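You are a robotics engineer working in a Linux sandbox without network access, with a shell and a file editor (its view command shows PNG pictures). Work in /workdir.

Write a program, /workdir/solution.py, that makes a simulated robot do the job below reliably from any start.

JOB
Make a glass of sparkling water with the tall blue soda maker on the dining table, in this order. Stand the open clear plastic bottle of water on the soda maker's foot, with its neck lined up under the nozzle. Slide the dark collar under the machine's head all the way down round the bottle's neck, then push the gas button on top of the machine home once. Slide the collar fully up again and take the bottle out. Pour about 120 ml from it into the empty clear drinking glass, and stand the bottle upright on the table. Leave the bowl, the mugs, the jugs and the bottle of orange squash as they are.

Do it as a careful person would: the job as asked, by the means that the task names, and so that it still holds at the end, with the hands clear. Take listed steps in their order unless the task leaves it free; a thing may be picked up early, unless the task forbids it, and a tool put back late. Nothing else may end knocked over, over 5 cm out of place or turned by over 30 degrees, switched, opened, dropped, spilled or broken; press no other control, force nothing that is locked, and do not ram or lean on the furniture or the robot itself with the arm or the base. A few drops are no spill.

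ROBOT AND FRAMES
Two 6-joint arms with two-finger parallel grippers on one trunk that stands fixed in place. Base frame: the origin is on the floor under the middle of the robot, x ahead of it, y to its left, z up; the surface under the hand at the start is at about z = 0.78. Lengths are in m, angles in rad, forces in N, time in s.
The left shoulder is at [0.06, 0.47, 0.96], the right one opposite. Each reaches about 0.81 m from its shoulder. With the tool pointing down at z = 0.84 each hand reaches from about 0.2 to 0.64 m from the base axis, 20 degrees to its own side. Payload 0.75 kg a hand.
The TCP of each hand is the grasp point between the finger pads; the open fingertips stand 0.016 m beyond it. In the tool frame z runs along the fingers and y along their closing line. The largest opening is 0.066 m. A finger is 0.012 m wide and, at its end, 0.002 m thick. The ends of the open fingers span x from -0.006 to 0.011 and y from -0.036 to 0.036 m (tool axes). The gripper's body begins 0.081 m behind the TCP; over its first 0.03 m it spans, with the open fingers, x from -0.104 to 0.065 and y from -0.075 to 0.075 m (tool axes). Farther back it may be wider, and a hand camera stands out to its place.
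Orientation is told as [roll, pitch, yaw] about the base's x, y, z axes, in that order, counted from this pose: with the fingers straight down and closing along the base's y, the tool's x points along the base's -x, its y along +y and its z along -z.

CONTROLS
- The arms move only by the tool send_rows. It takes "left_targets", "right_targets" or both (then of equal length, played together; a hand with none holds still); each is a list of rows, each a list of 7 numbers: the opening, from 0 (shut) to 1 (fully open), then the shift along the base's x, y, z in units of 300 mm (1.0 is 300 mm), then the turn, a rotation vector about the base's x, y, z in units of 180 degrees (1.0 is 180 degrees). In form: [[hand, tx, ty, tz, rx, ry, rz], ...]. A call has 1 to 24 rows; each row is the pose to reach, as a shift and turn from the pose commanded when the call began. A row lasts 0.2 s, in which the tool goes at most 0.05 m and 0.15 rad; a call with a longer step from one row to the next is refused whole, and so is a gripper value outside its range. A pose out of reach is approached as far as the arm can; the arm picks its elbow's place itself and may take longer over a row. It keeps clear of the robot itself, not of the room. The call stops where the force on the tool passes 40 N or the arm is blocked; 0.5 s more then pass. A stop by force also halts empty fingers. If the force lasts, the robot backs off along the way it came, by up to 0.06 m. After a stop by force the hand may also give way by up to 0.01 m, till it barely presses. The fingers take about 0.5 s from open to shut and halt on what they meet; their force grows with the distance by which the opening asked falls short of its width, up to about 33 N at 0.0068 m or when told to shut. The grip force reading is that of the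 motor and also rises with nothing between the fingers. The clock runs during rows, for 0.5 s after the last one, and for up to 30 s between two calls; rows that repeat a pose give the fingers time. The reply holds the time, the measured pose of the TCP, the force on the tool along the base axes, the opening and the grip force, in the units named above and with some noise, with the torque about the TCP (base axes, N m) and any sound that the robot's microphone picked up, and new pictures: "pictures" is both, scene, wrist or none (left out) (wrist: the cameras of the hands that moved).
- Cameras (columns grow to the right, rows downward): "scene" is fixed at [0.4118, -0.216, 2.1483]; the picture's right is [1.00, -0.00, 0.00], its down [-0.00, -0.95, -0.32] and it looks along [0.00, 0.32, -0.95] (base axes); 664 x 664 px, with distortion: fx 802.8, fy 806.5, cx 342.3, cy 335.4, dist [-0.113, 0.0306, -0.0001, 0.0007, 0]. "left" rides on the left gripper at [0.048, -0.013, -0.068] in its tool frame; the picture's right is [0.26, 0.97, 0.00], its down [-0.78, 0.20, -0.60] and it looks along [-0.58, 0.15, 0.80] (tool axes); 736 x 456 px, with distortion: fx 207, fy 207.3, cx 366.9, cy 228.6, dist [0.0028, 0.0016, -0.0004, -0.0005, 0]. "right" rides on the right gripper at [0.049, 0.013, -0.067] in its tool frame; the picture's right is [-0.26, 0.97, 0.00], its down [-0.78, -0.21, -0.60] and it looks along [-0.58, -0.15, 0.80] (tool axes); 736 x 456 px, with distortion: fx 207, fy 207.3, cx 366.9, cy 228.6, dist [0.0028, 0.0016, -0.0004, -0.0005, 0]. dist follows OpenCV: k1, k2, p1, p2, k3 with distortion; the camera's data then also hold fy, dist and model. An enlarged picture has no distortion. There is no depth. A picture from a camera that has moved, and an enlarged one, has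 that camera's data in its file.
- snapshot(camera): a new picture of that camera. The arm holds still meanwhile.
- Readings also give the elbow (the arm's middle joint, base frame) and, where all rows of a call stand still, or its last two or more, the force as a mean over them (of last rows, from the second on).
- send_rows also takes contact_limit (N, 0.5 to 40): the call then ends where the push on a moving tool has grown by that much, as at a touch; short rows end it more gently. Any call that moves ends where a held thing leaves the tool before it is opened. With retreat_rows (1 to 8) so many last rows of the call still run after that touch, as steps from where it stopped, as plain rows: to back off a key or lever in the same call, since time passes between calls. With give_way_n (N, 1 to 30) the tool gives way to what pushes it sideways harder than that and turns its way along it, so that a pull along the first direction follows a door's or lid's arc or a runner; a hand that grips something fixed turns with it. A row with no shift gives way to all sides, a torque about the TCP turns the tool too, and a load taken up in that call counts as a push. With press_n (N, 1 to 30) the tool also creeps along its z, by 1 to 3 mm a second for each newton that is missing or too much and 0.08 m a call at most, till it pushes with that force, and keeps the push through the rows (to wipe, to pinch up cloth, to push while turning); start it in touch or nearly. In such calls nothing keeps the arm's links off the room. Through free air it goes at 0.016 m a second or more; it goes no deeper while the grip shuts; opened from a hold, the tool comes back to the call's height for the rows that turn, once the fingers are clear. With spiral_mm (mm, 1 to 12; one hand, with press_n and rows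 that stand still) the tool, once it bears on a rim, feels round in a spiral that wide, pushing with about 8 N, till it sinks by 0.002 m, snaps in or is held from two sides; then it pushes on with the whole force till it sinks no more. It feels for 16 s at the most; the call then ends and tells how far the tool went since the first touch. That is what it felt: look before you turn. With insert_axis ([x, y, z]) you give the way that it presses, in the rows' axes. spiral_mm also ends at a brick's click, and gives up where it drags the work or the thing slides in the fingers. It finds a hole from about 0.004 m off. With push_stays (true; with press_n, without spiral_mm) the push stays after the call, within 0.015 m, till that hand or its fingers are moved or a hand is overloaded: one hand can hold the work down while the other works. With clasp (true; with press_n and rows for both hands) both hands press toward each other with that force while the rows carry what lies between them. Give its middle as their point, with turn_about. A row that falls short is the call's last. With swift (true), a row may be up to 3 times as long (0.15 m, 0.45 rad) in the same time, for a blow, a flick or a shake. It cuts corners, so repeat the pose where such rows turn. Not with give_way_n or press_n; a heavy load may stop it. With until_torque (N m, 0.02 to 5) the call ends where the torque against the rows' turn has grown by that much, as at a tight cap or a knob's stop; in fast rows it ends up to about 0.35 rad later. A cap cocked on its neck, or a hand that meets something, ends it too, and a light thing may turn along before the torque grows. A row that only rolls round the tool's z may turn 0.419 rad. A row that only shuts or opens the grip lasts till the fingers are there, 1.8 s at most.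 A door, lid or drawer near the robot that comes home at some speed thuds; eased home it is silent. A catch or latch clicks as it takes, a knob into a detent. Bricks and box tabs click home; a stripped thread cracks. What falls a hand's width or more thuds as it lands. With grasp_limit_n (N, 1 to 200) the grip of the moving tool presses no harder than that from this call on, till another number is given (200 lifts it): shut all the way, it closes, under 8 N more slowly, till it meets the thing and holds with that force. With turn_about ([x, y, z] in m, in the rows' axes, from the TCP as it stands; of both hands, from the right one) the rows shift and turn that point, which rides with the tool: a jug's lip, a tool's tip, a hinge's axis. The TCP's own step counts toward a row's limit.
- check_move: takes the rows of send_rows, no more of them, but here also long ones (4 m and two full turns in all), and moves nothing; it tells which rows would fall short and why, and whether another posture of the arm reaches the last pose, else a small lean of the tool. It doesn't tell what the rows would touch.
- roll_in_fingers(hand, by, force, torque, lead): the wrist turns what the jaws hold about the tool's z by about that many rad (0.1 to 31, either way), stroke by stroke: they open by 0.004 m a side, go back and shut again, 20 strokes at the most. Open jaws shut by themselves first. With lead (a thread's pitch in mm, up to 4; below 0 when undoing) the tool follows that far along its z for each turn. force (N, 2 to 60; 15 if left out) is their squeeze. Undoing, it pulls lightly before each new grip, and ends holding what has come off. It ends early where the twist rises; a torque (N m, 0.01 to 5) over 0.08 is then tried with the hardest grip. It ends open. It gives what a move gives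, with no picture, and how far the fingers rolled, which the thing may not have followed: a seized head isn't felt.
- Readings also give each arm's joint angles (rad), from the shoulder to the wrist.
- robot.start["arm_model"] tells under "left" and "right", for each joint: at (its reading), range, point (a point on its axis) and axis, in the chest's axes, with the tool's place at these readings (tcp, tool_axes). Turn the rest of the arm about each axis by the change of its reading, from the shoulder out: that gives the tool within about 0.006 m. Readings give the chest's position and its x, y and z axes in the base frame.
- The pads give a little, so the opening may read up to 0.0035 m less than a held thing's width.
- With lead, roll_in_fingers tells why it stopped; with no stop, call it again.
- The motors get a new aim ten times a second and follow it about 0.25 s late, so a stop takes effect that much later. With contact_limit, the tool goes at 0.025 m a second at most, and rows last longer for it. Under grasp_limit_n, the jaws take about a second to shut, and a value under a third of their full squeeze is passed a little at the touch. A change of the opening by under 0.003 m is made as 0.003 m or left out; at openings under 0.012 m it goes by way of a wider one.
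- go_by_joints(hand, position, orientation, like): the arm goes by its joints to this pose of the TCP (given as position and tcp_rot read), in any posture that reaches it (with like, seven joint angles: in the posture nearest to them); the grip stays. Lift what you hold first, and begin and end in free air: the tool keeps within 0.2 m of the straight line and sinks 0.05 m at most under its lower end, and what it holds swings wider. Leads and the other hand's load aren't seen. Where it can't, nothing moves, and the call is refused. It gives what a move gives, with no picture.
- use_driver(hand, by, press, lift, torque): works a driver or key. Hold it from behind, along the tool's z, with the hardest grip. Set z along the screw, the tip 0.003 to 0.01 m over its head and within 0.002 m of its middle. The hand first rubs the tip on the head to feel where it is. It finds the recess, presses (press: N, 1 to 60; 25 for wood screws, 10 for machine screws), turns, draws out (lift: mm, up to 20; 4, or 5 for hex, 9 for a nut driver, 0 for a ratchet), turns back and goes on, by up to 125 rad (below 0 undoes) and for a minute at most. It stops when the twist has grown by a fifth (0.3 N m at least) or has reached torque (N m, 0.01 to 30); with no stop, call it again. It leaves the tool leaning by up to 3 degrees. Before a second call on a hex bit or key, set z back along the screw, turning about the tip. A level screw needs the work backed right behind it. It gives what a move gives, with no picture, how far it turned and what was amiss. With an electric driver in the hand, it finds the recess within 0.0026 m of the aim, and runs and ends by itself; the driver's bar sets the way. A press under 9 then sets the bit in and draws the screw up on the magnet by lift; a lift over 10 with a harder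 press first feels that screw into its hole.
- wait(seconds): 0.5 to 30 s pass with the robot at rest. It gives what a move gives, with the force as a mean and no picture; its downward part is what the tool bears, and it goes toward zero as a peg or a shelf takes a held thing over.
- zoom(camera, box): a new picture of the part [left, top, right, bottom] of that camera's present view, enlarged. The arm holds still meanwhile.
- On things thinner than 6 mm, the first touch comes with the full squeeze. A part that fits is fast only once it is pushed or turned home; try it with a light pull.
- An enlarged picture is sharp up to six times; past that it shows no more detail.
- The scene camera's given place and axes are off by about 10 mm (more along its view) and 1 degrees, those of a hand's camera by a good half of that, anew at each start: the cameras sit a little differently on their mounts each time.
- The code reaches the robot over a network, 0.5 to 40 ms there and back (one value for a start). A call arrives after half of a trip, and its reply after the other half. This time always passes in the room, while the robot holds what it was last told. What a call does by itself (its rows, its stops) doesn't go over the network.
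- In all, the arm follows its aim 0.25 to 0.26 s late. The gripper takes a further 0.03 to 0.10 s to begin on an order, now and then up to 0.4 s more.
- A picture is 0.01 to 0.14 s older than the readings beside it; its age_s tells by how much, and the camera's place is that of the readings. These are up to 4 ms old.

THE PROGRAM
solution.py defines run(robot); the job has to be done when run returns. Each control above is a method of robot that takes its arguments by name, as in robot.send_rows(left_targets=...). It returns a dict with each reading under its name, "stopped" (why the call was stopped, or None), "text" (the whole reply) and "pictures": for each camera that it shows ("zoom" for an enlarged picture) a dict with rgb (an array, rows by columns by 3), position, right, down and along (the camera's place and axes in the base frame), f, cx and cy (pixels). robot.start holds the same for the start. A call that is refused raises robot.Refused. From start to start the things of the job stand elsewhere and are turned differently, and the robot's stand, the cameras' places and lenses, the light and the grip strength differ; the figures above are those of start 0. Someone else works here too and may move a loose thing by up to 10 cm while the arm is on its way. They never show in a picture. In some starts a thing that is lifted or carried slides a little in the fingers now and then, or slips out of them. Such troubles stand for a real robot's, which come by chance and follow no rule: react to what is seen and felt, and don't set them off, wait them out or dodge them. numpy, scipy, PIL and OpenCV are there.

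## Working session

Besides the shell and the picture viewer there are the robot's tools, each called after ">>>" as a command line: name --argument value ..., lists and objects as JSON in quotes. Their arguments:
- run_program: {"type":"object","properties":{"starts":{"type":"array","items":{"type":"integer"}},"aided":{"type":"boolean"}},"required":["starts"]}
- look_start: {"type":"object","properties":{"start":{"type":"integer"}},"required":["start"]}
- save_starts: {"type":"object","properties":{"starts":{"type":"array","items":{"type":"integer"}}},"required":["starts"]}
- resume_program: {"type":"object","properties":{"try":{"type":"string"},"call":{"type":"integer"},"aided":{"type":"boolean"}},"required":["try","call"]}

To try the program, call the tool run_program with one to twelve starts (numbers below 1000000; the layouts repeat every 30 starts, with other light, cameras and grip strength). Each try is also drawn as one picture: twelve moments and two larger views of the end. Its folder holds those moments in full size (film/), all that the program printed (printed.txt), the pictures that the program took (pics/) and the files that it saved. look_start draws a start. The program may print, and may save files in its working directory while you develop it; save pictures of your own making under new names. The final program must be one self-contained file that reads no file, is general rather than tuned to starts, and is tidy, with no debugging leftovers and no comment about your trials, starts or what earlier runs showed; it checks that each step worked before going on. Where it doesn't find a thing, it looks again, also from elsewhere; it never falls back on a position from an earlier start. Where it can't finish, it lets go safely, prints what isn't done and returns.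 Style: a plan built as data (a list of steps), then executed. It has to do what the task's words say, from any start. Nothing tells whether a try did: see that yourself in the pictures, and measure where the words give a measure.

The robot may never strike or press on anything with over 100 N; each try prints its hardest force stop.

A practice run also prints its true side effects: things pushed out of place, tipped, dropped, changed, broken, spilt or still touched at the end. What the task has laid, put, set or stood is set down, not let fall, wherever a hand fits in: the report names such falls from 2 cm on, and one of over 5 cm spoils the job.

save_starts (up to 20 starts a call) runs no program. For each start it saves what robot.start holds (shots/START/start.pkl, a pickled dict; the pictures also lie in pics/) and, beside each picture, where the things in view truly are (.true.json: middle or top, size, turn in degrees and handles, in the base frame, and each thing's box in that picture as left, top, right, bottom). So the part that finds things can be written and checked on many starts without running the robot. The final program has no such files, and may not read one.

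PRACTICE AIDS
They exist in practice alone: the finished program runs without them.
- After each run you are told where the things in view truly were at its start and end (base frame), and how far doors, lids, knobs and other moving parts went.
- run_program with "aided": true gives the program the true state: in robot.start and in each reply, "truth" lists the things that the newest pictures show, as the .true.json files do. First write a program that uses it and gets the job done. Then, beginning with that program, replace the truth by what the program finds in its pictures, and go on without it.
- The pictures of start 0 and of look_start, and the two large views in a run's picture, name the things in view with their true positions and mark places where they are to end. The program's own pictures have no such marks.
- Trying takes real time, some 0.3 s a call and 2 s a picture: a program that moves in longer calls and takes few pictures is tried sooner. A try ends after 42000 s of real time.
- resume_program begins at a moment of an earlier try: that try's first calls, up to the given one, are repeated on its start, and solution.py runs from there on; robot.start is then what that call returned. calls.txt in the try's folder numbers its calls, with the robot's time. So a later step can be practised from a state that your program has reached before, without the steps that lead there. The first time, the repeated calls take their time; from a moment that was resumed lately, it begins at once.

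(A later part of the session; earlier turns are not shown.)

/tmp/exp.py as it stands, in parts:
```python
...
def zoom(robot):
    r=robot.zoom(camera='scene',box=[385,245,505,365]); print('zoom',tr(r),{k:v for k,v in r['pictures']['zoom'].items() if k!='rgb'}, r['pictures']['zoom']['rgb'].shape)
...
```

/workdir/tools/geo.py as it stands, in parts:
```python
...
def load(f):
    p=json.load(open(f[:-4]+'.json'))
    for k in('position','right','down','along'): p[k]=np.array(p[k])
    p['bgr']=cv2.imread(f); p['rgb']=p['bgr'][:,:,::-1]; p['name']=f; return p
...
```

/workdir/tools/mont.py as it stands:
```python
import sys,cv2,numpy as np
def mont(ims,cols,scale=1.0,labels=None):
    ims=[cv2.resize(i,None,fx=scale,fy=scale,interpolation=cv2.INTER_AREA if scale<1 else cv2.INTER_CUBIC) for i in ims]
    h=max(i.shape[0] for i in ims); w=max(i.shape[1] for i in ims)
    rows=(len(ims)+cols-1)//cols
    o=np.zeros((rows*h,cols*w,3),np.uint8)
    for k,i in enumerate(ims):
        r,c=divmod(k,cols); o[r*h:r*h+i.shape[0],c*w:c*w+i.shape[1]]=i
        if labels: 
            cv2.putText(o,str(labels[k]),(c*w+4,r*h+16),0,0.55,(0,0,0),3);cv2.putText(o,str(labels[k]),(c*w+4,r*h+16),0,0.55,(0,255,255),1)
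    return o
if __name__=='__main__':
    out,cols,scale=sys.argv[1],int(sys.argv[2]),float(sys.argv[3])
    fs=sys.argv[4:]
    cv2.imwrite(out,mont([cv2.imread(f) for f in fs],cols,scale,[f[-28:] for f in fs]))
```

>>> run_program --starts '[1,2,3,4,5,6,7,8,9,10,11,12]' --aided true

```text
start 1: the program crashed; ended at 0 s after 0 calls; force stops 0; side effects: none; picture: runs/014_start1/film.png
truly, at the start (base frame, m): soda bottle middle [0.35, 0.02, 0.894], turned 112.0 degrees; soda maker's seat top [0.59, 0.2, 0.795], turned -90.0 degrees; soda maker collar middle [0.585, 0.2, 1.15], slid to 0.0006 (shut 0.0, open 0.095); soda maker gas button middle [0.61, 0.2, 1.236], slid to -0.0 (shut 0.0, open 0.004); juice glass middle [0.437, 0.345, 0.828], turned -128.0 degrees; dining table top [0.44, -0.08, 0.78], turned 90.0 degrees
truly, at the end (base frame, m): soda bottle middle [0.35, 0.02, 0.894], turned 112.0 degrees; soda maker's seat top [0.59, 0.2, 0.795], turned -90.0 degrees; soda maker collar middle [0.585, 0.2, 1.15], slid to 0.0006 (shut 0.0, open 0.095); soda maker gas button middle [0.61, 0.2, 1.236], slid to -0.0 (shut 0.0, open 0.004); juice glass middle [0.437, 0.345, 0.828], turned -128.0 degrees; dining table top [0.44, -0.08, 0.78], turned 90.0 degrees
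truly, parts that move: soda maker collar slides from 0 (shut) to 95 (open) mm: 0.6 at the start, 0.6 to 0.6 on the way, 0.6 at the end; soda maker gas button slides from 0 (shut) to 4 (open) mm: -0 at the start, -0 to -0 on the way, -0 at the end
Traceback (most recent call last):
  File "solution.py", line 6, in run
    c=R@(np.array(T[n]['centre'])-p['position']); u=np.array([p['cx'],p['cy']])+p['f']*c[:2]/c[2]
                  ~^^^
KeyError: 'soda maker'

start 2: the program crashed; ended at 0 s after 0 calls; force stops 0; side effects: none; picture: runs/014_start2/film.png
truly, at the start (base frame, m): soda bottle middle [0.355, 0.042, 0.894], turned 48.0 degrees; soda maker's seat top [0.59, 0.2, 0.795], turned -90.0 degrees; soda maker collar middle [0.585, 0.2, 1.15], slid to 0.0006 (shut 0.0, open 0.095); soda maker gas button middle [0.61, 0.2, 1.236], slid to -0.0 (shut 0.0, open 0.004); juice glass middle [0.338, 0.342, 0.828], turned 33.0 degrees; dining table top [0.44, -0.08, 0.78], turned 90.0 degrees
truly, at the end (base frame, m): soda bottle middle [0.355, 0.042, 0.894], turned 48.0 degrees; soda maker's seat top [0.59, 0.2, 0.795], turned -90.0 degrees; soda maker collar middle [0.585, 0.2, 1.15], slid to 0.0006 (shut 0.0, open 0.095); soda maker gas button middle [0.61, 0.2, 1.236], slid to -0.0 (shut 0.0, open 0.004); juice glass middle [0.338, 0.342, 0.828], turned 33.0 degrees; dining table top [0.44, -0.08, 0.78], turned 90.0 degrees
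truly, parts that move: soda maker collar slides from 0 (shut) to 95 (open) mm: 0.6 at the start, 0.6 to 0.6 on the way, 0.6 at the end; soda maker gas button slides from 0 (shut) to 4 (open) mm: -0 at the start, -0 to -0 on the way, -0 at the end
Traceback (most recent call last):
  File "solution.py", line 6, in run
    c=R@(np.array(T[n]['centre'])-p['position']); u=np.array([p['cx'],p['cy']])+p['f']*c[:2]/c[2]
                  ~^^^
KeyError: 'soda maker'

start 3: the program crashed; ended at 0 s after 0 calls; force stops 0; side effects: none; picture: runs/014_start3/film.png
truly, at the start (base frame, m): soda bottle middle [0.402, 0.005, 0.894], turned 172.0 degrees; soda maker's seat top [0.59, 0.2, 0.795], turned -90.0 degrees; soda maker collar middle [0.585, 0.2, 1.15], slid to 0.0006 (shut 0.0, open 0.095); soda maker gas button middle [0.61, 0.2, 1.236], slid to -0.0 (shut 0.0, open 0.004); juice glass middle [0.382, 0.353, 0.828], turned -20.0 degrees; dining table top [0.44, -0.08, 0.78], turned 90.0 degrees
truly, at the end (base frame, m): soda bottle middle [0.402, 0.005, 0.894], turned 172.0 degrees; soda maker's seat top [0.59, 0.2, 0.795], turned -90.0 degrees; soda maker collar middle [0.585, 0.2, 1.15], slid to 0.0006 (shut 0.0, open 0.095); soda maker gas button middle [0.61, 0.2, 1.236], slid to -0.0 (shut 0.0, open 0.004); juice glass middle [0.382, 0.353, 0.828], turned -20.0 degrees; dining table top [0.44, -0.08, 0.78], turned 90.0 degrees
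truly, parts that move: soda maker collar slides from 0 (shut) to 95 (open) mm: 0.6 at the start, 0.6 to 0.6 on the way, 0.6 at the end; soda maker gas button slides from 0 (shut) to 4 (open) mm: -0 at the start, -0 to -0 on the way, -0 at the end
Traceback (most recent call last):
  File "solution.py", line 6, in run
    c=R@(np.array(T[n]['centre'])-p['position']); u=np.array([p['cx'],p['cy']])+p['f']*c[:2]/c[2]
                  ~^^^
KeyError: 'soda maker'

start 4: the program crashed; ended at 0 s after 0 calls; force stops 0; side effects: none; picture: runs/014_start4/film.png
truly, at the start (base frame, m): soda bottle middle [0.399, 0.123, 0.894], turned -58.0 degrees; soda maker's seat top [0.59, 0.2, 0.795], turned -90.0 degrees; soda maker collar middle [0.585, 0.2, 1.15], slid to 0.0006 (shut 0.0, open 0.095); soda maker gas button middle [0.61, 0.2, 1.236], slid to -0.0 (shut 0.0, open 0.004); juice glass middle [0.494, 0.386, 0.828], turned 50.0 degrees; dining table top [0.44, -0.08, 0.78], turned 90.0 degrees
truly, at the end (base frame, m): soda bottle middle [0.399, 0.123, 0.894], turned -58.0 degrees; soda maker's seat top [0.59, 0.2, 0.795], turned -90.0 degrees; soda maker collar middle [0.585, 0.2, 1.15], slid to 0.0006 (shut 0.0, open 0.095); soda maker gas button middle [0.61, 0.2, 1.236], slid to -0.0 (shut 0.0, open 0.004); juice glass middle [0.494, 0.386, 0.828], turned 50.0 degrees; dining table top [0.44, -0.08, 0.78], turned 90.0 degrees
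truly, parts that move: soda maker collar slides from 0 (shut) to 95 (open) mm: 0.6 at the start, 0.6 to 0.6 on the way, 0.6 at the end; soda maker gas button slides from 0 (shut) to 4 (open) mm: -0 at the start, -0 to -0 on the way, -0 at the end
Traceback (most recent call last):
  File "solution.py", line 6, in run
    c=R@(np.array(T[n]['centre'])-p['position']); u=np.array([p['cx'],p['cy']])+p['f']*c[:2]/c[2]
                  ~^^^
KeyError: 'soda maker'

start 5: the program crashed; ended at 0 s after 0 calls; force stops 0; side effects: none; picture: runs/014_start5/film.png
truly, at the start (base frame, m): soda bottle middle [0.415, 0.088, 0.894], turned -17.0 degrees; soda maker's seat top [0.59, 0.2, 0.795], turned -90.0 degrees; soda maker collar middle [0.585, 0.2, 1.15], slid to 0.0006 (shut 0.0, open 0.095); soda maker gas button middle [0.61, 0.2, 1.236], slid to -0.0 (shut 0.0, open 0.004); juice glass middle [0.361, 0.302, 0.828], turned -151.0 degrees; dining table top [0.44, -0.08, 0.78], turned 90.0 degrees
truly, at the end (base frame, m): soda bottle middle [0.415, 0.088, 0.894], turned -17.0 degrees; soda maker's seat top [0.59, 0.2, 0.795], turned -90.0 degrees; soda maker collar middle [0.585, 0.2, 1.15], slid to 0.0006 (shut 0.0, open 0.095); soda maker gas button middle [0.61, 0.2, 1.236], slid to -0.0 (shut 0.0, open 0.004); juice glass middle [0.361, 0.302, 0.828], turned -151.0 degrees; dining table top [0.44, -0.08, 0.78], turned 90.0 degrees
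truly, parts that move: soda maker collar slides from 0 (shut) to 95 (open) mm: 0.6 at the start, 0.6 to 0.6 on the way, 0.6 at the end; soda maker gas button slides from 0 (shut) to 4 (open) mm: -0 at the start, -0 to -0 on the way, -0 at the end
Traceback (most recent call last):
  File "solution.py", line 6, in run
    c=R@(np.array(T[n]['centre'])-p['position']); u=np.array([p['cx'],p['cy']])+p['f']*c[:2]/c[2]
                  ~^^^
KeyError: 'soda maker'

start 6: the program crashed; ended at 0 s after 0 calls; force stops 0; side effects: none; picture: runs/014_start6/film.png
truly, at the start (base frame, m): soda bottle middle [0.526, -0.095, 0.894], turned -114.0 degrees; soda maker's seat top [0.59, 0.2, 0.795], turned -90.0 degrees; soda maker collar middle [0.585, 0.2, 1.15], slid to 0.0006 (shut 0.0, open 0.095); soda maker gas button middle [0.61, 0.2, 1.236], slid to -0.0 (shut 0.0, open 0.004); juice glass middle [0.391, 0.236, 0.828], turned -104.0 degrees; dining table top [0.44, -0.08, 0.78], turned 90.0 degrees
truly, at the end (base frame, m): soda bottle middle [0.526, -0.095, 0.894], turned -114.0 degrees; soda maker's seat top [0.59, 0.2, 0.795], turned -90.0 degrees; soda maker collar middle [0.585, 0.2, 1.15], slid to 0.0006 (shut 0.0, open 0.095); soda maker gas button middle [0.61, 0.2, 1.236], slid to -0.0 (shut 0.0, open 0.004); juice glass middle [0.391, 0.236, 0.828], turned -104.0 degrees; dining table top [0.44, -0.08, 0.78], turned 90.0 degrees
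truly, parts that move: soda maker collar slides from 0 (shut) to 95 (open) mm: 0.6 at the start, 0.6 to 0.6 on the way, 0.6 at the end; soda maker gas button slides from 0 (shut) to 4 (open) mm: -0 at the start, -0 to -0 on the way, -0 at the end
Traceback (most recent call last):
  File "solution.py", line 6, in run
    c=R@(np.array(T[n]['centre'])-p['position']); u=np.array([p['cx'],p['cy']])+p['f']*c[:2]/c[2]
                  ~^^^
KeyError: 'soda maker'

start 7: the program crashed; ended at 0 s after 0 calls; force stops 0; side effects: none; picture: runs/014_start7/film.png
truly, at the start (base frame, m): soda bottle middle [0.39, -0.097, 0.894], turned 98.0 degrees; soda maker's seat top [0.59, 0.2, 0.795], turned -90.0 degrees; soda maker collar middle [0.585, 0.2, 1.15], slid to 0.0006 (shut 0.0, open 0.095); soda maker gas button middle [0.61, 0.2, 1.236], slid to -0.0 (shut 0.0, open 0.004); juice glass middle [0.336, 0.462, 0.828], turned 36.0 degrees; dining table top [0.44, -0.08, 0.78], turned 90.0 degrees
truly, at the end (base frame, m): soda bottle middle [0.39, -0.097, 0.894], turned 98.0 degrees; soda maker's seat top [0.59, 0.2, 0.795], turned -90.0 degrees; soda maker collar middle [0.585, 0.2, 1.15], slid to 0.0006 (shut 0.0, open 0.095); soda maker gas button middle [0.61, 0.2, 1.236], slid to -0.0 (shut 0.0, open 0.004); juice glass middle [0.336, 0.462, 0.828], turned 36.0 degrees; dining table top [0.44, -0.08, 0.78], turned 90.0 degrees
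truly, parts that move: soda maker collar slides from 0 (shut) to 95 (open) mm: 0.6 at the start, 0.6 to 0.6 on the way, 0.6 at the end; soda maker gas button slides from 0 (shut) to 4 (open) mm: -0 at the start, -0 to -0 on the way, -0 at the end
Traceback (most recent call last):
  File "solution.py", line 6, in run
    c=R@(np.array(T[n]['centre'])-p['position']); u=np.array([p['cx'],p['cy']])+p['f']*c[:2]/c[2]
                  ~^^^
KeyError: 'soda maker'

start 8: the program crashed; ended at 0 s after 0 calls; force stops 0; side effects: none; picture: runs/014_start8/film.png
truly, at the start (base frame, m): soda bottle middle [0.47, 0.021, 0.894], turned -151.0 degrees; soda maker's seat top [0.59, 0.2, 0.795], turned -90.0 degrees; soda maker collar middle [0.585, 0.2, 1.15], slid to 0.0006 (shut 0.0, open 0.095); soda maker gas button middle [0.61, 0.2, 1.236], slid to -0.0 (shut 0.0, open 0.004); juice glass middle [0.335, 0.461, 0.828], turned -112.0 degrees; dining table top [0.44, -0.08, 0.78], turned 90.0 degrees
truly, at the end (base frame, m): soda bottle middle [0.47, 0.021, 0.894], turned -151.0 degrees; soda maker's seat top [0.59, 0.2, 0.795], turned -90.0 degrees; soda maker collar middle [0.585, 0.2, 1.15], slid to 0.0006 (shut 0.0, open 0.095); soda maker gas button middle [0.61, 0.2, 1.236], slid to -0.0 (shut 0.0, open 0.004); juice glass middle [0.335, 0.461, 0.828], turned -112.0 degrees; dining table top [0.44, -0.08, 0.78], turned 90.0 degrees
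truly, parts that move: soda maker collar slides from 0 (shut) to 95 (open) mm: 0.6 at the start, 0.6 to 0.6 on the way, 0.6 at the end; soda maker gas button slides from 0 (shut) to 4 (open) mm: -0 at the start, -0 to -0 on the way, -0 at the end
Traceback (most recent call last):
  File "solution.py", line 6, in run
    c=R@(np.array(T[n]['centre'])-p['position']); u=np.array([p['cx'],p['cy']])+p['f']*c[:2]/c[2]
                  ~^^^
KeyError: 'soda maker'

start 9: the program crashed; ended at 0 s after 0 calls; force stops 0; side effects: none; picture: runs/014_start9/film.png
truly, at the start (base frame, m): soda bottle middle [0.471, -0.087, 0.894], turned -43.0 degrees; soda maker's seat top [0.59, 0.2, 0.795], turned -90.0 degrees; soda maker collar middle [0.585, 0.2, 1.15], slid to 0.0006 (shut 0.0, open 0.095); soda maker gas button middle [0.61, 0.2, 1.236], slid to -0.0 (shut 0.0, open 0.004); juice glass middle [0.392, 0.394, 0.828], turned -8.0 degrees; dining table top [0.44, -0.08, 0.78], turned 90.0 degrees
truly, at the end (base frame, m): soda bottle middle [0.471, -0.087, 0.894], turned -43.0 degrees; soda maker's seat top [0.59, 0.2, 0.795], turned -90.0 degrees; soda maker collar middle [0.585, 0.2, 1.15], slid to 0.0006 (shut 0.0, open 0.095); soda maker gas button middle [0.61, 0.2, 1.236], slid to -0.0 (shut 0.0, open 0.004); juice glass middle [0.392, 0.394, 0.828], turned -8.0 degrees; dining table top [0.44, -0.08, 0.78], turned 90.0 degrees
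truly, parts that move: soda maker collar slides from 0 (shut) to 95 (open) mm: 0.6 at the start, 0.6 to 0.6 on the way, 0.6 at the end; soda maker gas button slides from 0 (shut) to 4 (open) mm: -0 at the start, -0 to -0 on the way, -0 at the end
Traceback (most recent call last):
  File "solution.py", line 6, in run
    c=R@(np.array(T[n]['centre'])-p['position']); u=np.array([p['cx'],p['cy']])+p['f']*c[:2]/c[2]
                  ~^^^
KeyError: 'soda maker'

start 10: the program crashed; ended at 0 s after 0 calls; force stops 0; side effects: none; picture: runs/014_start10/film.png
truly, at the start (base frame, m): soda bottle middle [0.495, -0.121, 0.894], turned 3.0 degrees; soda maker's seat top [0.59, 0.2, 0.795], turned -90.0 degrees; soda maker collar middle [0.585, 0.2, 1.15], slid to 0.0006 (shut 0.0, open 0.095); soda maker gas button middle [0.61, 0.2, 1.236], slid to -0.0 (shut 0.0, open 0.004); juice glass middle [0.444, 0.412, 0.828], turned 83.0 degrees; dining table top [0.44, -0.08, 0.78], turned 90.0 degrees
truly, at the end (base frame, m): soda bottle middle [0.495, -0.121, 0.894], turned 3.0 degrees; soda maker's seat top [0.59, 0.2, 0.795], turned -90.0 degrees; soda maker collar middle [0.585, 0.2, 1.15], slid to 0.0006 (shut 0.0, open 0.095); soda maker gas button middle [0.61, 0.2, 1.236], slid to -0.0 (shut 0.0, open 0.004); juice glass middle [0.444, 0.412, 0.828], turned 83.0 degrees; dining table top [0.44, -0.08, 0.78], turned 90.0 degrees
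truly, parts that move: soda maker collar slides from 0 (shut) to 95 (open) mm: 0.6 at the start, 0.6 to 0.6 on the way, 0.6 at the end; soda maker gas button slides from 0 (shut) to 4 (open) mm: -0 at the start, -0 to -0 on the way, -0 at the end
Traceback (most recent call last):
  File "solution.py", line 6, in run
    c=R@(np.array(T[n]['centre'])-p['position']); u=np.array([p['cx'],p['cy']])+p['f']*c[:2]/c[2]
                  ~^^^
KeyError: 'soda maker'

start 11: the program crashed; ended at 0 s after 0 calls; force stops 0; side effects: none; picture: runs/014_start11/film.png
truly, at the start (base frame, m): soda bottle middle [0.462, -0.025, 0.894], turned 161.0 degrees; soda maker's seat top [0.59, 0.2, 0.795], turned -90.0 degrees; soda maker collar middle [0.585, 0.2, 1.15], slid to 0.0006 (shut 0.0, open 0.095); soda maker gas button middle [0.61, 0.2, 1.236], slid to -0.0 (shut 0.0, open 0.004); juice glass middle [0.424, 0.411, 0.828], turned -11.0 degrees; dining table top [0.44, -0.08, 0.78], turned 90.0 degrees
truly, at the end (base frame, m): soda bottle middle [0.462, -0.025, 0.894], turned 161.0 degrees; soda maker's seat top [0.59, 0.2, 0.795], turned -90.0 degrees; soda maker collar middle [0.585, 0.2, 1.15], slid to 0.0006 (shut 0.0, open 0.095); soda maker gas button middle [0.61, 0.2, 1.236], slid to -0.0 (shut 0.0, open 0.004); juice glass middle [0.424, 0.411, 0.828], turned -11.0 degrees; dining table top [0.44, -0.08, 0.78], turned 90.0 degrees
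truly, parts that move: soda maker collar slides from 0 (shut) to 95 (open) mm: 0.6 at the start, 0.6 to 0.6 on the way, 0.6 at the end; soda maker gas button slides from 0 (shut) to 4 (open) mm: -0 at the start, -0 to -0 on the way, -0 at the end
Traceback (most recent call last):
  File "solution.py", line 6, in run
    c=R@(np.array(T[n]['centre'])-p['position']); u=np.array([p['cx'],p['cy']])+p['f']*c[:2]/c[2]
                  ~^^^
KeyError: 'soda maker'

start 12: the program ran to its end; ended at 0 s after 3 calls; force stops 0; side effects: none; picture: runs/014_start12/film.png
truly, at the start (base frame, m): soda bottle middle [0.527, 0.092, 0.894], turned 47.0 degrees; soda maker's seat top [0.59, 0.25, 0.795], turned -90.0 degrees; soda maker collar middle [0.585, 0.25, 1.15], slid to 0.0006 (shut 0.0, open 0.095); soda maker gas button middle [0.61, 0.25, 1.236], slid to -0.0 (shut 0.0, open 0.004); juice glass middle [0.413, 0.396, 0.828], turned 29.0 degrees; dining table top [0.44, -0.03, 0.78], turned 90.0 degrees; soda maker middle [0.625, 0.25, 1.006], turned -90.0 degrees
truly, at the end (base frame, m): soda bottle middle [0.527, 0.092, 0.894], turned 47.0 degrees; soda maker's seat top [0.59, 0.25, 0.795], turned -90.0 degrees; soda maker collar middle [0.585, 0.25, 1.15], slid to 0.0006 (shut 0.0, open 0.095); soda maker gas button middle [0.61, 0.25, 1.236], slid to -0.0 (shut 0.0, open 0.004); juice glass middle [0.413, 0.396, 0.828], turned 29.0 degrees; dining table top [0.44, -0.03, 0.78], turned 90.0 degrees; soda maker middle [0.625, 0.25, 1.006], turned -90.0 degrees
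truly, parts that move: soda maker collar slides from 0 (shut) to 95 (open) mm: 0.6 at the start, 0.6 to 0.6 on the way, 0.6 at the end; soda maker gas button slides from 0 (shut) to 4 (open) mm: -0 at the start, -0 to -0 on the way, -0 at the end
```

```bash
cd /workdir; rm -rf runs/014_*; cat > solution.py <<'E'
import numpy as np
def run(robot):
    T={t['name']:t for t in robot.start['truth']}
    p=robot.start['pictures']['scene']; R=np.array([p['right'],p['down'],p['along']])
    for c in (np.add(T["soda maker's seat"]['top'],[.035,0,.23]),T['soda bottle']['centre'],T['juice glass']['centre']):
        c=R@(np.array(c)-p['position']); u=np.array([p['cx'],p['cy']])+p['f']*c[:2]/c[2]
        u=np.clip(u,110,554)
        robot.zoom(camera='scene',box=[int(u[0]-110),int(u[1]-110),int(u[0]+110),int(u[1]+110)])
E
```

```text
(no output)
```

>>> run_program --starts '[1,2,3,4,5,6,7,8,9,10,11,12]' --aided true

```text
start 1: the program ran to its end; ended at 0 s after 3 calls; force stops 0; side effects: none; picture: runs/015_start1/film.png
truly, at the start (base frame, m): soda bottle middle [0.35, 0.02, 0.894], turned 112.0 degrees; soda maker's seat top [0.59, 0.2, 0.795], turned -90.0 degrees; soda maker collar middle [0.585, 0.2, 1.15], slid to 0.0006 (shut 0.0, open 0.095); soda maker gas button middle [0.61, 0.2, 1.236], slid to -0.0 (shut 0.0, open 0.004); juice glass middle [0.437, 0.345, 0.828], turned -128.0 degrees; dining table top [0.44, -0.08, 0.78], turned 90.0 degrees
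truly, at the end (base frame, m): soda bottle middle [0.35, 0.02, 0.894], turned 112.0 degrees; soda maker's seat top [0.59, 0.2, 0.795], turned -90.0 degrees; soda maker collar middle [0.585, 0.2, 1.15], slid to 0.0006 (shut 0.0, open 0.095); soda maker gas button middle [0.61, 0.2, 1.236], slid to -0.0 (shut 0.0, open 0.004); juice glass middle [0.437, 0.345, 0.828], turned -128.0 degrees; dining table top [0.44, -0.08, 0.78], turned 90.0 degrees
truly, parts that move: soda maker collar slides from 0 (shut) to 95 (open) mm: 0.6 at the start, 0.6 to 0.6 on the way, 0.6 at the end; soda maker gas button slides from 0 (shut) to 4 (open) mm: -0 at the start, -0 to -0 on the way, -0 at the end

start 2: the program ran to its end; ended at 0 s after 3 calls; force stops 0; side effects: none; picture: runs/015_start2/film.png
truly, at the start (base frame, m): soda bottle middle [0.355, 0.042, 0.894], turned 48.0 degrees; soda maker's seat top [0.59, 0.2, 0.795], turned -90.0 degrees; soda maker collar middle [0.585, 0.2, 1.15], slid to 0.0006 (shut 0.0, open 0.095); soda maker gas button middle [0.61, 0.2, 1.236], slid to -0.0 (shut 0.0, open 0.004); juice glass middle [0.338, 0.342, 0.828], turned 33.0 degrees; dining table top [0.44, -0.08, 0.78], turned 90.0 degrees
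truly, at the end (base frame, m): soda bottle middle [0.355, 0.042, 0.894], turned 48.0 degrees; soda maker's seat top [0.59, 0.2, 0.795], turned -90.0 degrees; soda maker collar middle [0.585, 0.2, 1.15], slid to 0.0006 (shut 0.0, open 0.095); soda maker gas button middle [0.61, 0.2, 1.236], slid to -0.0 (shut 0.0, open 0.004); juice glass middle [0.338, 0.342, 0.828], turned 33.0 degrees; dining table top [0.44, -0.08, 0.78], turned 90.0 degrees
truly, parts that move: soda maker collar slides from 0 (shut) to 95 (open) mm: 0.6 at the start, 0.6 to 0.6 on the way, 0.6 at the end; soda maker gas button slides from 0 (shut) to 4 (open) mm: -0 at the start, -0 to -0 on the way, -0 at the end

start 3: the program ran to its end; ended at 0 s after 3 calls; force stops 0; side effects: none; picture: runs/015_start3/film.png
truly, at the start (base frame, m): soda bottle middle [0.402, 0.005, 0.894], turned 172.0 degrees; soda maker's seat top [0.59, 0.2, 0.795], turned -90.0 degrees; soda maker collar middle [0.585, 0.2, 1.15], slid to 0.0006 (shut 0.0, open 0.095); soda maker gas button middle [0.61, 0.2, 1.236], slid to -0.0 (shut 0.0, open 0.004); juice glass middle [0.382, 0.353, 0.828], turned -20.0 degrees; dining table top [0.44, -0.08, 0.78], turned 90.0 degrees
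truly, at the end (base frame, m): soda bottle middle [0.402, 0.005, 0.894], turned 172.0 degrees; soda maker's seat top [0.59, 0.2, 0.795], turned -90.0 degrees; soda maker collar middle [0.585, 0.2, 1.15], slid to 0.0006 (shut 0.0, open 0.095); soda maker gas button middle [0.61, 0.2, 1.236], slid to -0.0 (shut 0.0, open 0.004); juice glass middle [0.382, 0.353, 0.828], turned -20.0 degrees; dining table top [0.44, -0.08, 0.78], turned 90.0 degrees
truly, parts that move: soda maker collar slides from 0 (shut) to 95 (open) mm: 0.6 at the start, 0.6 to 0.6 on the way, 0.6 at the end; soda maker gas button slides from 0 (shut) to 4 (open) mm: -0 at the start, -0 to -0 on the way, -0 at the end

start 4: the program ran to its end; ended at 0 s after 3 calls; force stops 0; side effects: none; picture: runs/015_start4/film.png
truly, at the start (base frame, m): soda bottle middle [0.399, 0.123, 0.894], turned -58.0 degrees; soda maker's seat top [0.59, 0.2, 0.795], turned -90.0 degrees; soda maker collar middle [0.585, 0.2, 1.15], slid to 0.0006 (shut 0.0, open 0.095); soda maker gas button middle [0.61, 0.2, 1.236], slid to -0.0 (shut 0.0, open 0.004); juice glass middle [0.494, 0.386, 0.828], turned 50.0 degrees; dining table top [0.44, -0.08, 0.78], turned 90.0 degrees
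truly, at the end (base frame, m): soda bottle middle [0.399, 0.123, 0.894], turned -58.0 degrees; soda maker's seat top [0.59, 0.2, 0.795], turned -90.0 degrees; soda maker collar middle [0.585, 0.2, 1.15], slid to 0.0006 (shut 0.0, open 0.095); soda maker gas button middle [0.61, 0.2, 1.236], slid to -0.0 (shut 0.0, open 0.004); juice glass middle [0.494, 0.386, 0.828], turned 50.0 degrees; dining table top [0.44, -0.08, 0.78], turned 90.0 degrees
truly, parts that move: soda maker collar slides from 0 (shut) to 95 (open) mm: 0.6 at the start, 0.6 to 0.6 on the way, 0.6 at the end; soda maker gas button slides from 0 (shut) to 4 (open) mm: -0 at the start, -0 to -0 on the way, -0 at the end

start 5: the program ran to its end; ended at 0 s after 3 calls; force stops 0; side effects: none; picture: runs/015_start5/film.png
truly, at the start (base frame, m): soda bottle middle [0.415, 0.088, 0.894], turned -17.0 degrees; soda maker's seat top [0.59, 0.2, 0.795], turned -90.0 degrees; soda maker collar middle [0.585, 0.2, 1.15], slid to 0.0006 (shut 0.0, open 0.095); soda maker gas button middle [0.61, 0.2, 1.236], slid to -0.0 (shut 0.0, open 0.004); juice glass middle [0.361, 0.302, 0.828], turned -151.0 degrees; dining table top [0.44, -0.08, 0.78], turned 90.0 degrees
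truly, at the end (base frame, m): soda bottle middle [0.415, 0.088, 0.894], turned -17.0 degrees; soda maker's seat top [0.59, 0.2, 0.795], turned -90.0 degrees; soda maker collar middle [0.585, 0.2, 1.15], slid to 0.0006 (shut 0.0, open 0.095); soda maker gas button middle [0.61, 0.2, 1.236], slid to -0.0 (shut 0.0, open 0.004); juice glass middle [0.361, 0.302, 0.828], turned -151.0 degrees; dining table top [0.44, -0.08, 0.78], turned 90.0 degrees
truly, parts that move: soda maker collar slides from 0 (shut) to 95 (open) mm: 0.6 at the start, 0.6 to 0.6 on the way, 0.6 at the end; soda maker gas button slides from 0 (shut) to 4 (open) mm: -0 at the start, -0 to -0 on the way, -0 at the end

start 6: the program ran to its end; ended at 0 s after 3 calls; force stops 0; side effects: none; picture: runs/015_start6/film.png
truly, at the start (base frame, m): soda bottle middle [0.526, -0.095, 0.894], turned -114.0 degrees; soda maker's seat top [0.59, 0.2, 0.795], turned -90.0 degrees; soda maker collar middle [0.585, 0.2, 1.15], slid to 0.0006 (shut 0.0, open 0.095); soda maker gas button middle [0.61, 0.2, 1.236], slid to -0.0 (shut 0.0, open 0.004); juice glass middle [0.391, 0.236, 0.828], turned -104.0 degrees; dining table top [0.44, -0.08, 0.78], turned 90.0 degrees
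truly, at the end (base frame, m): soda bottle middle [0.526, -0.095, 0.894], turned -114.0 degrees; soda maker's seat top [0.59, 0.2, 0.795], turned -90.0 degrees; soda maker collar middle [0.585, 0.2, 1.15], slid to 0.0006 (shut 0.0, open 0.095); soda maker gas button middle [0.61, 0.2, 1.236], slid to -0.0 (shut 0.0, open 0.004); juice glass middle [0.391, 0.236, 0.828], turned -104.0 degrees; dining table top [0.44, -0.08, 0.78], turned 90.0 degrees
truly, parts that move: soda maker collar slides from 0 (shut) to 95 (open) mm: 0.6 at the start, 0.6 to 0.6 on the way, 0.6 at the end; soda maker gas button slides from 0 (shut) to 4 (open) mm: -0 at the start, -0 to -0 on the way, -0 at the end

start 7: the program ran to its end; ended at 0 s after 3 calls; force stops 0; side effects: none; picture: runs/015_start7/film.png
truly, at the start (base frame, m): soda bottle middle [0.39, -0.097, 0.894], turned 98.0 degrees; soda maker's seat top [0.59, 0.2, 0.795], turned -90.0 degrees; soda maker collar middle [0.585, 0.2, 1.15], slid to 0.0006 (shut 0.0, open 0.095); soda maker gas button middle [0.61, 0.2, 1.236], slid to -0.0 (shut 0.0, open 0.004); juice glass middle [0.336, 0.462, 0.828], turned 36.0 degrees; dining table top [0.44, -0.08, 0.78], turned 90.0 degrees
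truly, at the end (base frame, m): soda bottle middle [0.39, -0.097, 0.894], turned 98.0 degrees; soda maker's seat top [0.59, 0.2, 0.795], turned -90.0 degrees; soda maker collar middle [0.585, 0.2, 1.15], slid to 0.0006 (shut 0.0, open 0.095); soda maker gas button middle [0.61, 0.2, 1.236], slid to -0.0 (shut 0.0, open 0.004); juice glass middle [0.336, 0.462, 0.828], turned 36.0 degrees; dining table top [0.44, -0.08, 0.78], turned 90.0 degrees
truly, parts that move: soda maker collar slides from 0 (shut) to 95 (open) mm: 0.6 at the start, 0.6 to 0.6 on the way, 0.6 at the end; soda maker gas button slides from 0 (shut) to 4 (open) mm: -0 at the start, -0 to -0 on the way, -0 at the end

start 8: the program ran to its end; ended at 0 s after 3 calls; force stops 0; side effects: none; picture: runs/015_start8/film.png
truly, at the start (base frame, m): soda bottle middle [0.47, 0.021, 0.894], turned -151.0 degrees; soda maker's seat top [0.59, 0.2, 0.795], turned -90.0 degrees; soda maker collar middle [0.585, 0.2, 1.15], slid to 0.0006 (shut 0.0, open 0.095); soda maker gas button middle [0.61, 0.2, 1.236], slid to -0.0 (shut 0.0, open 0.004); juice glass middle [0.335, 0.461, 0.828], turned -112.0 degrees; dining table top [0.44, -0.08, 0.78], turned 90.0 degrees
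truly, at the end (base frame, m): soda bottle middle [0.47, 0.021, 0.894], turned -151.0 degrees; soda maker's seat top [0.59, 0.2, 0.795], turned -90.0 degrees; soda maker collar middle [0.585, 0.2, 1.15], slid to 0.0006 (shut 0.0, open 0.095); soda maker gas button middle [0.61, 0.2, 1.236], slid to -0.0 (shut 0.0, open 0.004); juice glass middle [0.335, 0.461, 0.828], turned -112.0 degrees; dining table top [0.44, -0.08, 0.78], turned 90.0 degrees
truly, parts that move: soda maker collar slides from 0 (shut) to 95 (open) mm: 0.6 at the start, 0.6 to 0.6 on the way, 0.6 at the end; soda maker gas button slides from 0 (shut) to 4 (open) mm: -0 at the start, -0 to -0 on the way, -0 at the end

start 9: the program ran to its end; ended at 0 s after 3 calls; force stops 0; side effects: none; picture: runs/015_start9/film.png
truly, at the start (base frame, m): soda bottle middle [0.471, -0.087, 0.894], turned -43.0 degrees; soda maker's seat top [0.59, 0.2, 0.795], turned -90.0 degrees; soda maker collar middle [0.585, 0.2, 1.15], slid to 0.0006 (shut 0.0, open 0.095); soda maker gas button middle [0.61, 0.2, 1.236], slid to -0.0 (shut 0.0, open 0.004); juice glass middle [0.392, 0.394, 0.828], turned -8.0 degrees; dining table top [0.44, -0.08, 0.78], turned 90.0 degrees
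truly, at the end (base frame, m): soda bottle middle [0.471, -0.087, 0.894], turned -43.0 degrees; soda maker's seat top [0.59, 0.2, 0.795], turned -90.0 degrees; soda maker collar middle [0.585, 0.2, 1.15], slid to 0.0006 (shut 0.0, open 0.095); soda maker gas button middle [0.61, 0.2, 1.236], slid to -0.0 (shut 0.0, open 0.004); juice glass middle [0.392, 0.394, 0.828], turned -8.0 degrees; dining table top [0.44, -0.08, 0.78], turned 90.0 degrees
truly, parts that move: soda maker collar slides from 0 (shut) to 95 (open) mm: 0.6 at the start, 0.6 to 0.6 on the way, 0.6 at the end; soda maker gas button slides from 0 (shut) to 4 (open) mm: -0 at the start, -0 to -0 on the way, -0 at the end

start 10: the program ran to its end; ended at 0 s after 3 calls; force stops 0; side effects: none; picture: runs/015_start10/film.png
truly, at the start (base frame, m): soda bottle middle [0.495, -0.121, 0.894], turned 3.0 degrees; soda maker's seat top [0.59, 0.2, 0.795], turned -90.0 degrees; soda maker collar middle [0.585, 0.2, 1.15], slid to 0.0006 (shut 0.0, open 0.095); soda maker gas button middle [0.61, 0.2, 1.236], slid to -0.0 (shut 0.0, open 0.004); juice glass middle [0.444, 0.412, 0.828], turned 83.0 degrees; dining table top [0.44, -0.08, 0.78], turned 90.0 degrees
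truly, at the end (base frame, m): soda bottle middle [0.495, -0.121, 0.894], turned 3.0 degrees; soda maker's seat top [0.59, 0.2, 0.795], turned -90.0 degrees; soda maker collar middle [0.585, 0.2, 1.15], slid to 0.0006 (shut 0.0, open 0.095); soda maker gas button middle [0.61, 0.2, 1.236], slid to -0.0 (shut 0.0, open 0.004); juice glass middle [0.444, 0.412, 0.828], turned 83.0 degrees; dining table top [0.44, -0.08, 0.78], turned 90.0 degrees
truly, parts that move: soda maker collar slides from 0 (shut) to 95 (open) mm: 0.6 at the start, 0.6 to 0.6 on the way, 0.6 at the end; soda maker gas button slides from 0 (shut) to 4 (open) mm: -0 at the start, -0 to -0 on the way, -0 at the end

start 11: the program ran to its end; ended at 0 s after 3 calls; force stops 0; side effects: none; picture: runs/015_start11/film.png
truly, at the start (base frame, m): soda bottle middle [0.462, -0.025, 0.894], turned 161.0 degrees; soda maker's seat top [0.59, 0.2, 0.795], turned -90.0 degrees; soda maker collar middle [0.585, 0.2, 1.15], slid to 0.0006 (shut 0.0, open 0.095); soda maker gas button middle [0.61, 0.2, 1.236], slid to -0.0 (shut 0.0, open 0.004); juice glass middle [0.424, 0.411, 0.828], turned -11.0 degrees; dining table top [0.44, -0.08, 0.78], turned 90.0 degrees
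truly, at the end (base frame, m): soda bottle middle [0.462, -0.025, 0.894], turned 161.0 degrees; soda maker's seat top [0.59, 0.2, 0.795], turned -90.0 degrees; soda maker collar middle [0.585, 0.2, 1.15], slid to 0.0006 (shut 0.0, open 0.095); soda maker gas button middle [0.61, 0.2, 1.236], slid to -0.0 (shut 0.0, open 0.004); juice glass middle [0.424, 0.411, 0.828], turned -11.0 degrees; dining table top [0.44, -0.08, 0.78], turned 90.0 degrees
truly, parts that move: soda maker collar slides from 0 (shut) to 95 (open) mm: 0.6 at the start, 0.6 to 0.6 on the way, 0.6 at the end; soda maker gas button slides from 0 (shut) to 4 (open) mm: -0 at the start, -0 to -0 on the way, -0 at the end

start 12: the program ran to its end; ended at 0 s after 3 calls; force stops 0; side effects: none; picture: runs/015_start12/film.png
truly, at the start (base frame, m): soda bottle middle [0.527, 0.092, 0.894], turned 47.0 degrees; soda maker's seat top [0.59, 0.25, 0.795], turned -90.0 degrees; soda maker collar middle [0.585, 0.25, 1.15], slid to 0.0006 (shut 0.0, open 0.095); soda maker gas button middle [0.61, 0.25, 1.236], slid to -0.0 (shut 0.0, open 0.004); juice glass middle [0.413, 0.396, 0.828], turned 29.0 degrees; dining table top [0.44, -0.03, 0.78], turned 90.0 degrees; soda maker middle [0.625, 0.25, 1.006], turned -90.0 degrees
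truly, at the end (base frame, m): soda bottle middle [0.527, 0.092, 0.894], turned 47.0 degrees; soda maker's seat top [0.59, 0.25, 0.795], turned -90.0 degrees; soda maker collar middle [0.585, 0.25, 1.15], slid to 0.0006 (shut 0.0, open 0.095); soda maker gas button middle [0.61, 0.25, 1.236], slid to -0.0 (shut 0.0, open 0.004); juice glass middle [0.413, 0.396, 0.828], turned 29.0 degrees; dining table top [0.44, -0.03, 0.78], turned 90.0 degrees; soda maker middle [0.625, 0.25, 1.006], turned -90.0 degrees
truly, parts that move: soda maker collar slides from 0 (shut) to 95 (open) mm: 0.6 at the start, 0.6 to 0.6 on the way, 0.6 at the end; soda maker gas button slides from 0 (shut) to 4 (open) mm: -0 at the start, -0 to -0 on the way, -0 at the end
```

```bash
cd /workdir; python3 - <<'E'
import cv2,glob,sys
sys.path.insert(0,'/workdir/tools')
from mont import mont
ims=[]
for k in (1,2):
  for s in range(1,13):
    f=sorted(glob.glob(f'/workdir/runs/015_start{s}/pics/*zoom.png')); ims.append(cv2.imread(f[k])[182:482,182:482].copy())
cv2.imwrite('/workdir/view/a.png',mont(ims,6,1,[str(s) for s in range(1,13)]*2))
print(open(f[0].replace('.png','.json')).read())
E
```

```text
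{"position": [0.4857, -0.0851, 2.1291], "right": [0.985, 0.1727, 0.0], "down": [0.1676, -0.9559, -0.2412], "along": [-0.0416, 0.2376, -0.9705], "f": 2388.9, "cx": -79.7, "cy": 399.3, "age_s": 0.084}
```

View /workdir/view/a.png

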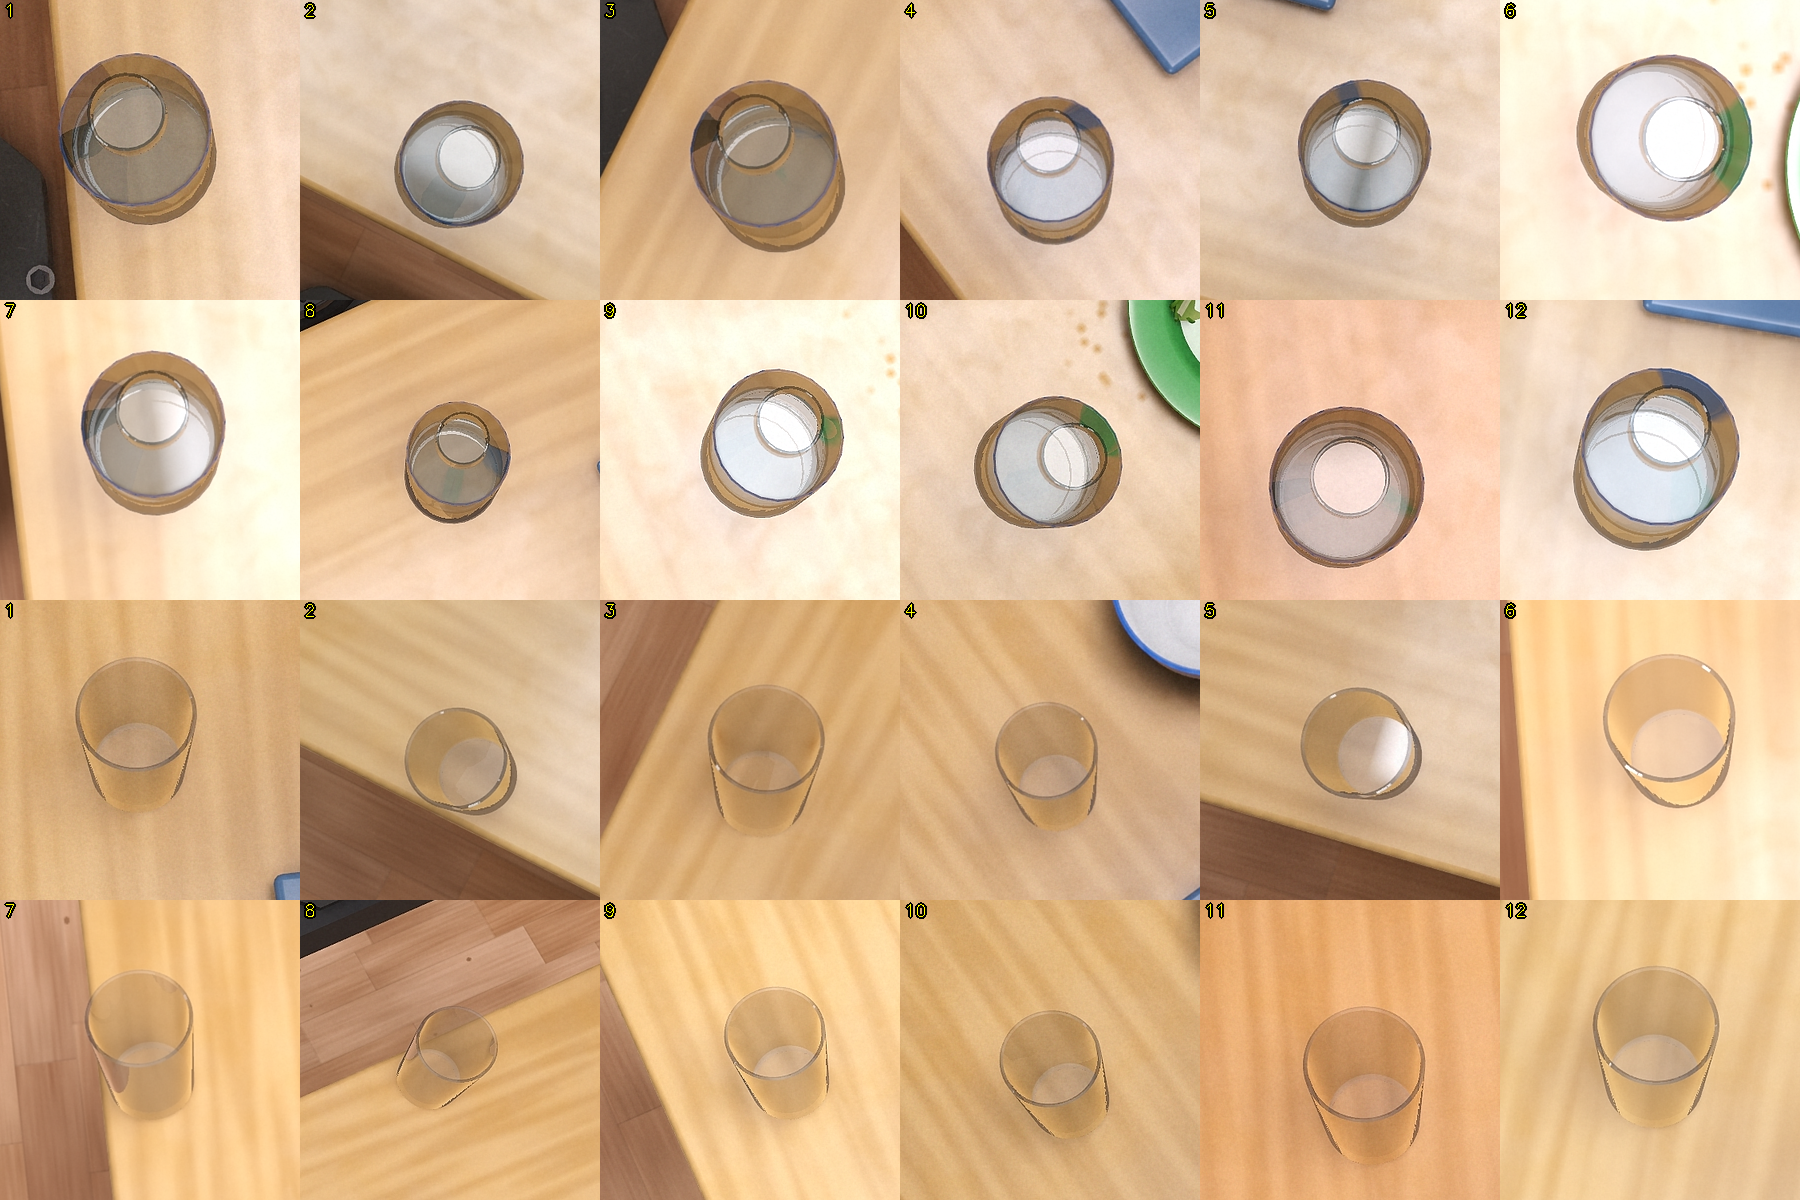

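```bash
cd /workdir; python3 - <<'E'
import cv2,glob,sys,json,numpy as np
sys.path.insert(0,'/workdir/tools')
from mont import mont
ims=[]
for s in range(1,13):
    f=sorted(glob.glob(f'/workdir/runs/015_start{s}/pics/*zoom.png')); ims.append(cv2.imread(f[0]))
cv2.imwrite('/workdir/view/a.png',mont(ims,4,.66,[str(s) for s in range(1,13)]))
P=np.array([json.load(open(f'/workdir/shots/{s}/pics/000_scene.json'))['position'] for s in range(40)]); print(np.round(P,2).tolist())
print([json.load(open(f'/workdir/shots/{s}/pics/000_scene.json'))['f'] for s in range(40)])
E
```

```text
[[0.41, -0.22, 2.15], [0.4, -0.11, 2.09], [0.28, 0.08, 2.09], [0.54, -0.11, 2.08], [0.31, -0.02, 2.13], [0.3, 0.07, 2.08], [0.44, -0.08, 2.08], [0.39, -0.22, 2.15], [0.6, -0.11, 2.16], [0.33, -0.14, 2.11], [0.34, -0.07, 2.13], [0.42, -0.09, 2.13], [0.49, -0.09, 2.13], [0.34, 0.04, 2.16], [0.31, -0.03, 2.08], [0.09, 0.12, 2.06], [0.63, -0.23, 2.07], [0.21, -0.03, 2.12], [0.38, -0.22, 2.09], [0.36, -0.15, 2.15], [0.24, 0.06, 2.13], [0.3, -0.29, 2.05], [0.47, -0.08, 2.08], [0.23, 0.06, 2.13], [0.61, -0.16, 2.1], [0.3, -0.02, 2.08], [0.34, -0.04, 2.08], [0.22, 0.05, 2.15], [0.56, -0.12, 2.08], [0.25, -0.16, 2.11], [0.31, -0.03, 2.17], [0.32, -0.04, 2.09], [0.06, 0.05, 2.04], [0.34, -0.13, 2.09], [0.12, -0.06, 2.09], [0.26, 0.08, 2.07], [0.56, -0.24, 2.04], [0.3, -0.19, 2.15], [0.47, -0.14, 2.17], [0.2, 0.06, 2.1]]
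[802.8, 749.3, 611.5, 724.9, 650.5, 645.5, 788.2, 751.2, 548.8, 657.1, 656.4, 789.4, 802.8, 625.6, 611.8, 568.0, 526.3, 588.3, 696.6, 699.4, 649.7, 627.4, 802.8, 614.4, 523.7, 600.2, 610.0, 652.7, 713.3, 622.6, 676.5, 625.4, 559.0, 648.6, 600.5, 712.8, 747.8, 664.1, 802.8, 653.8]
```

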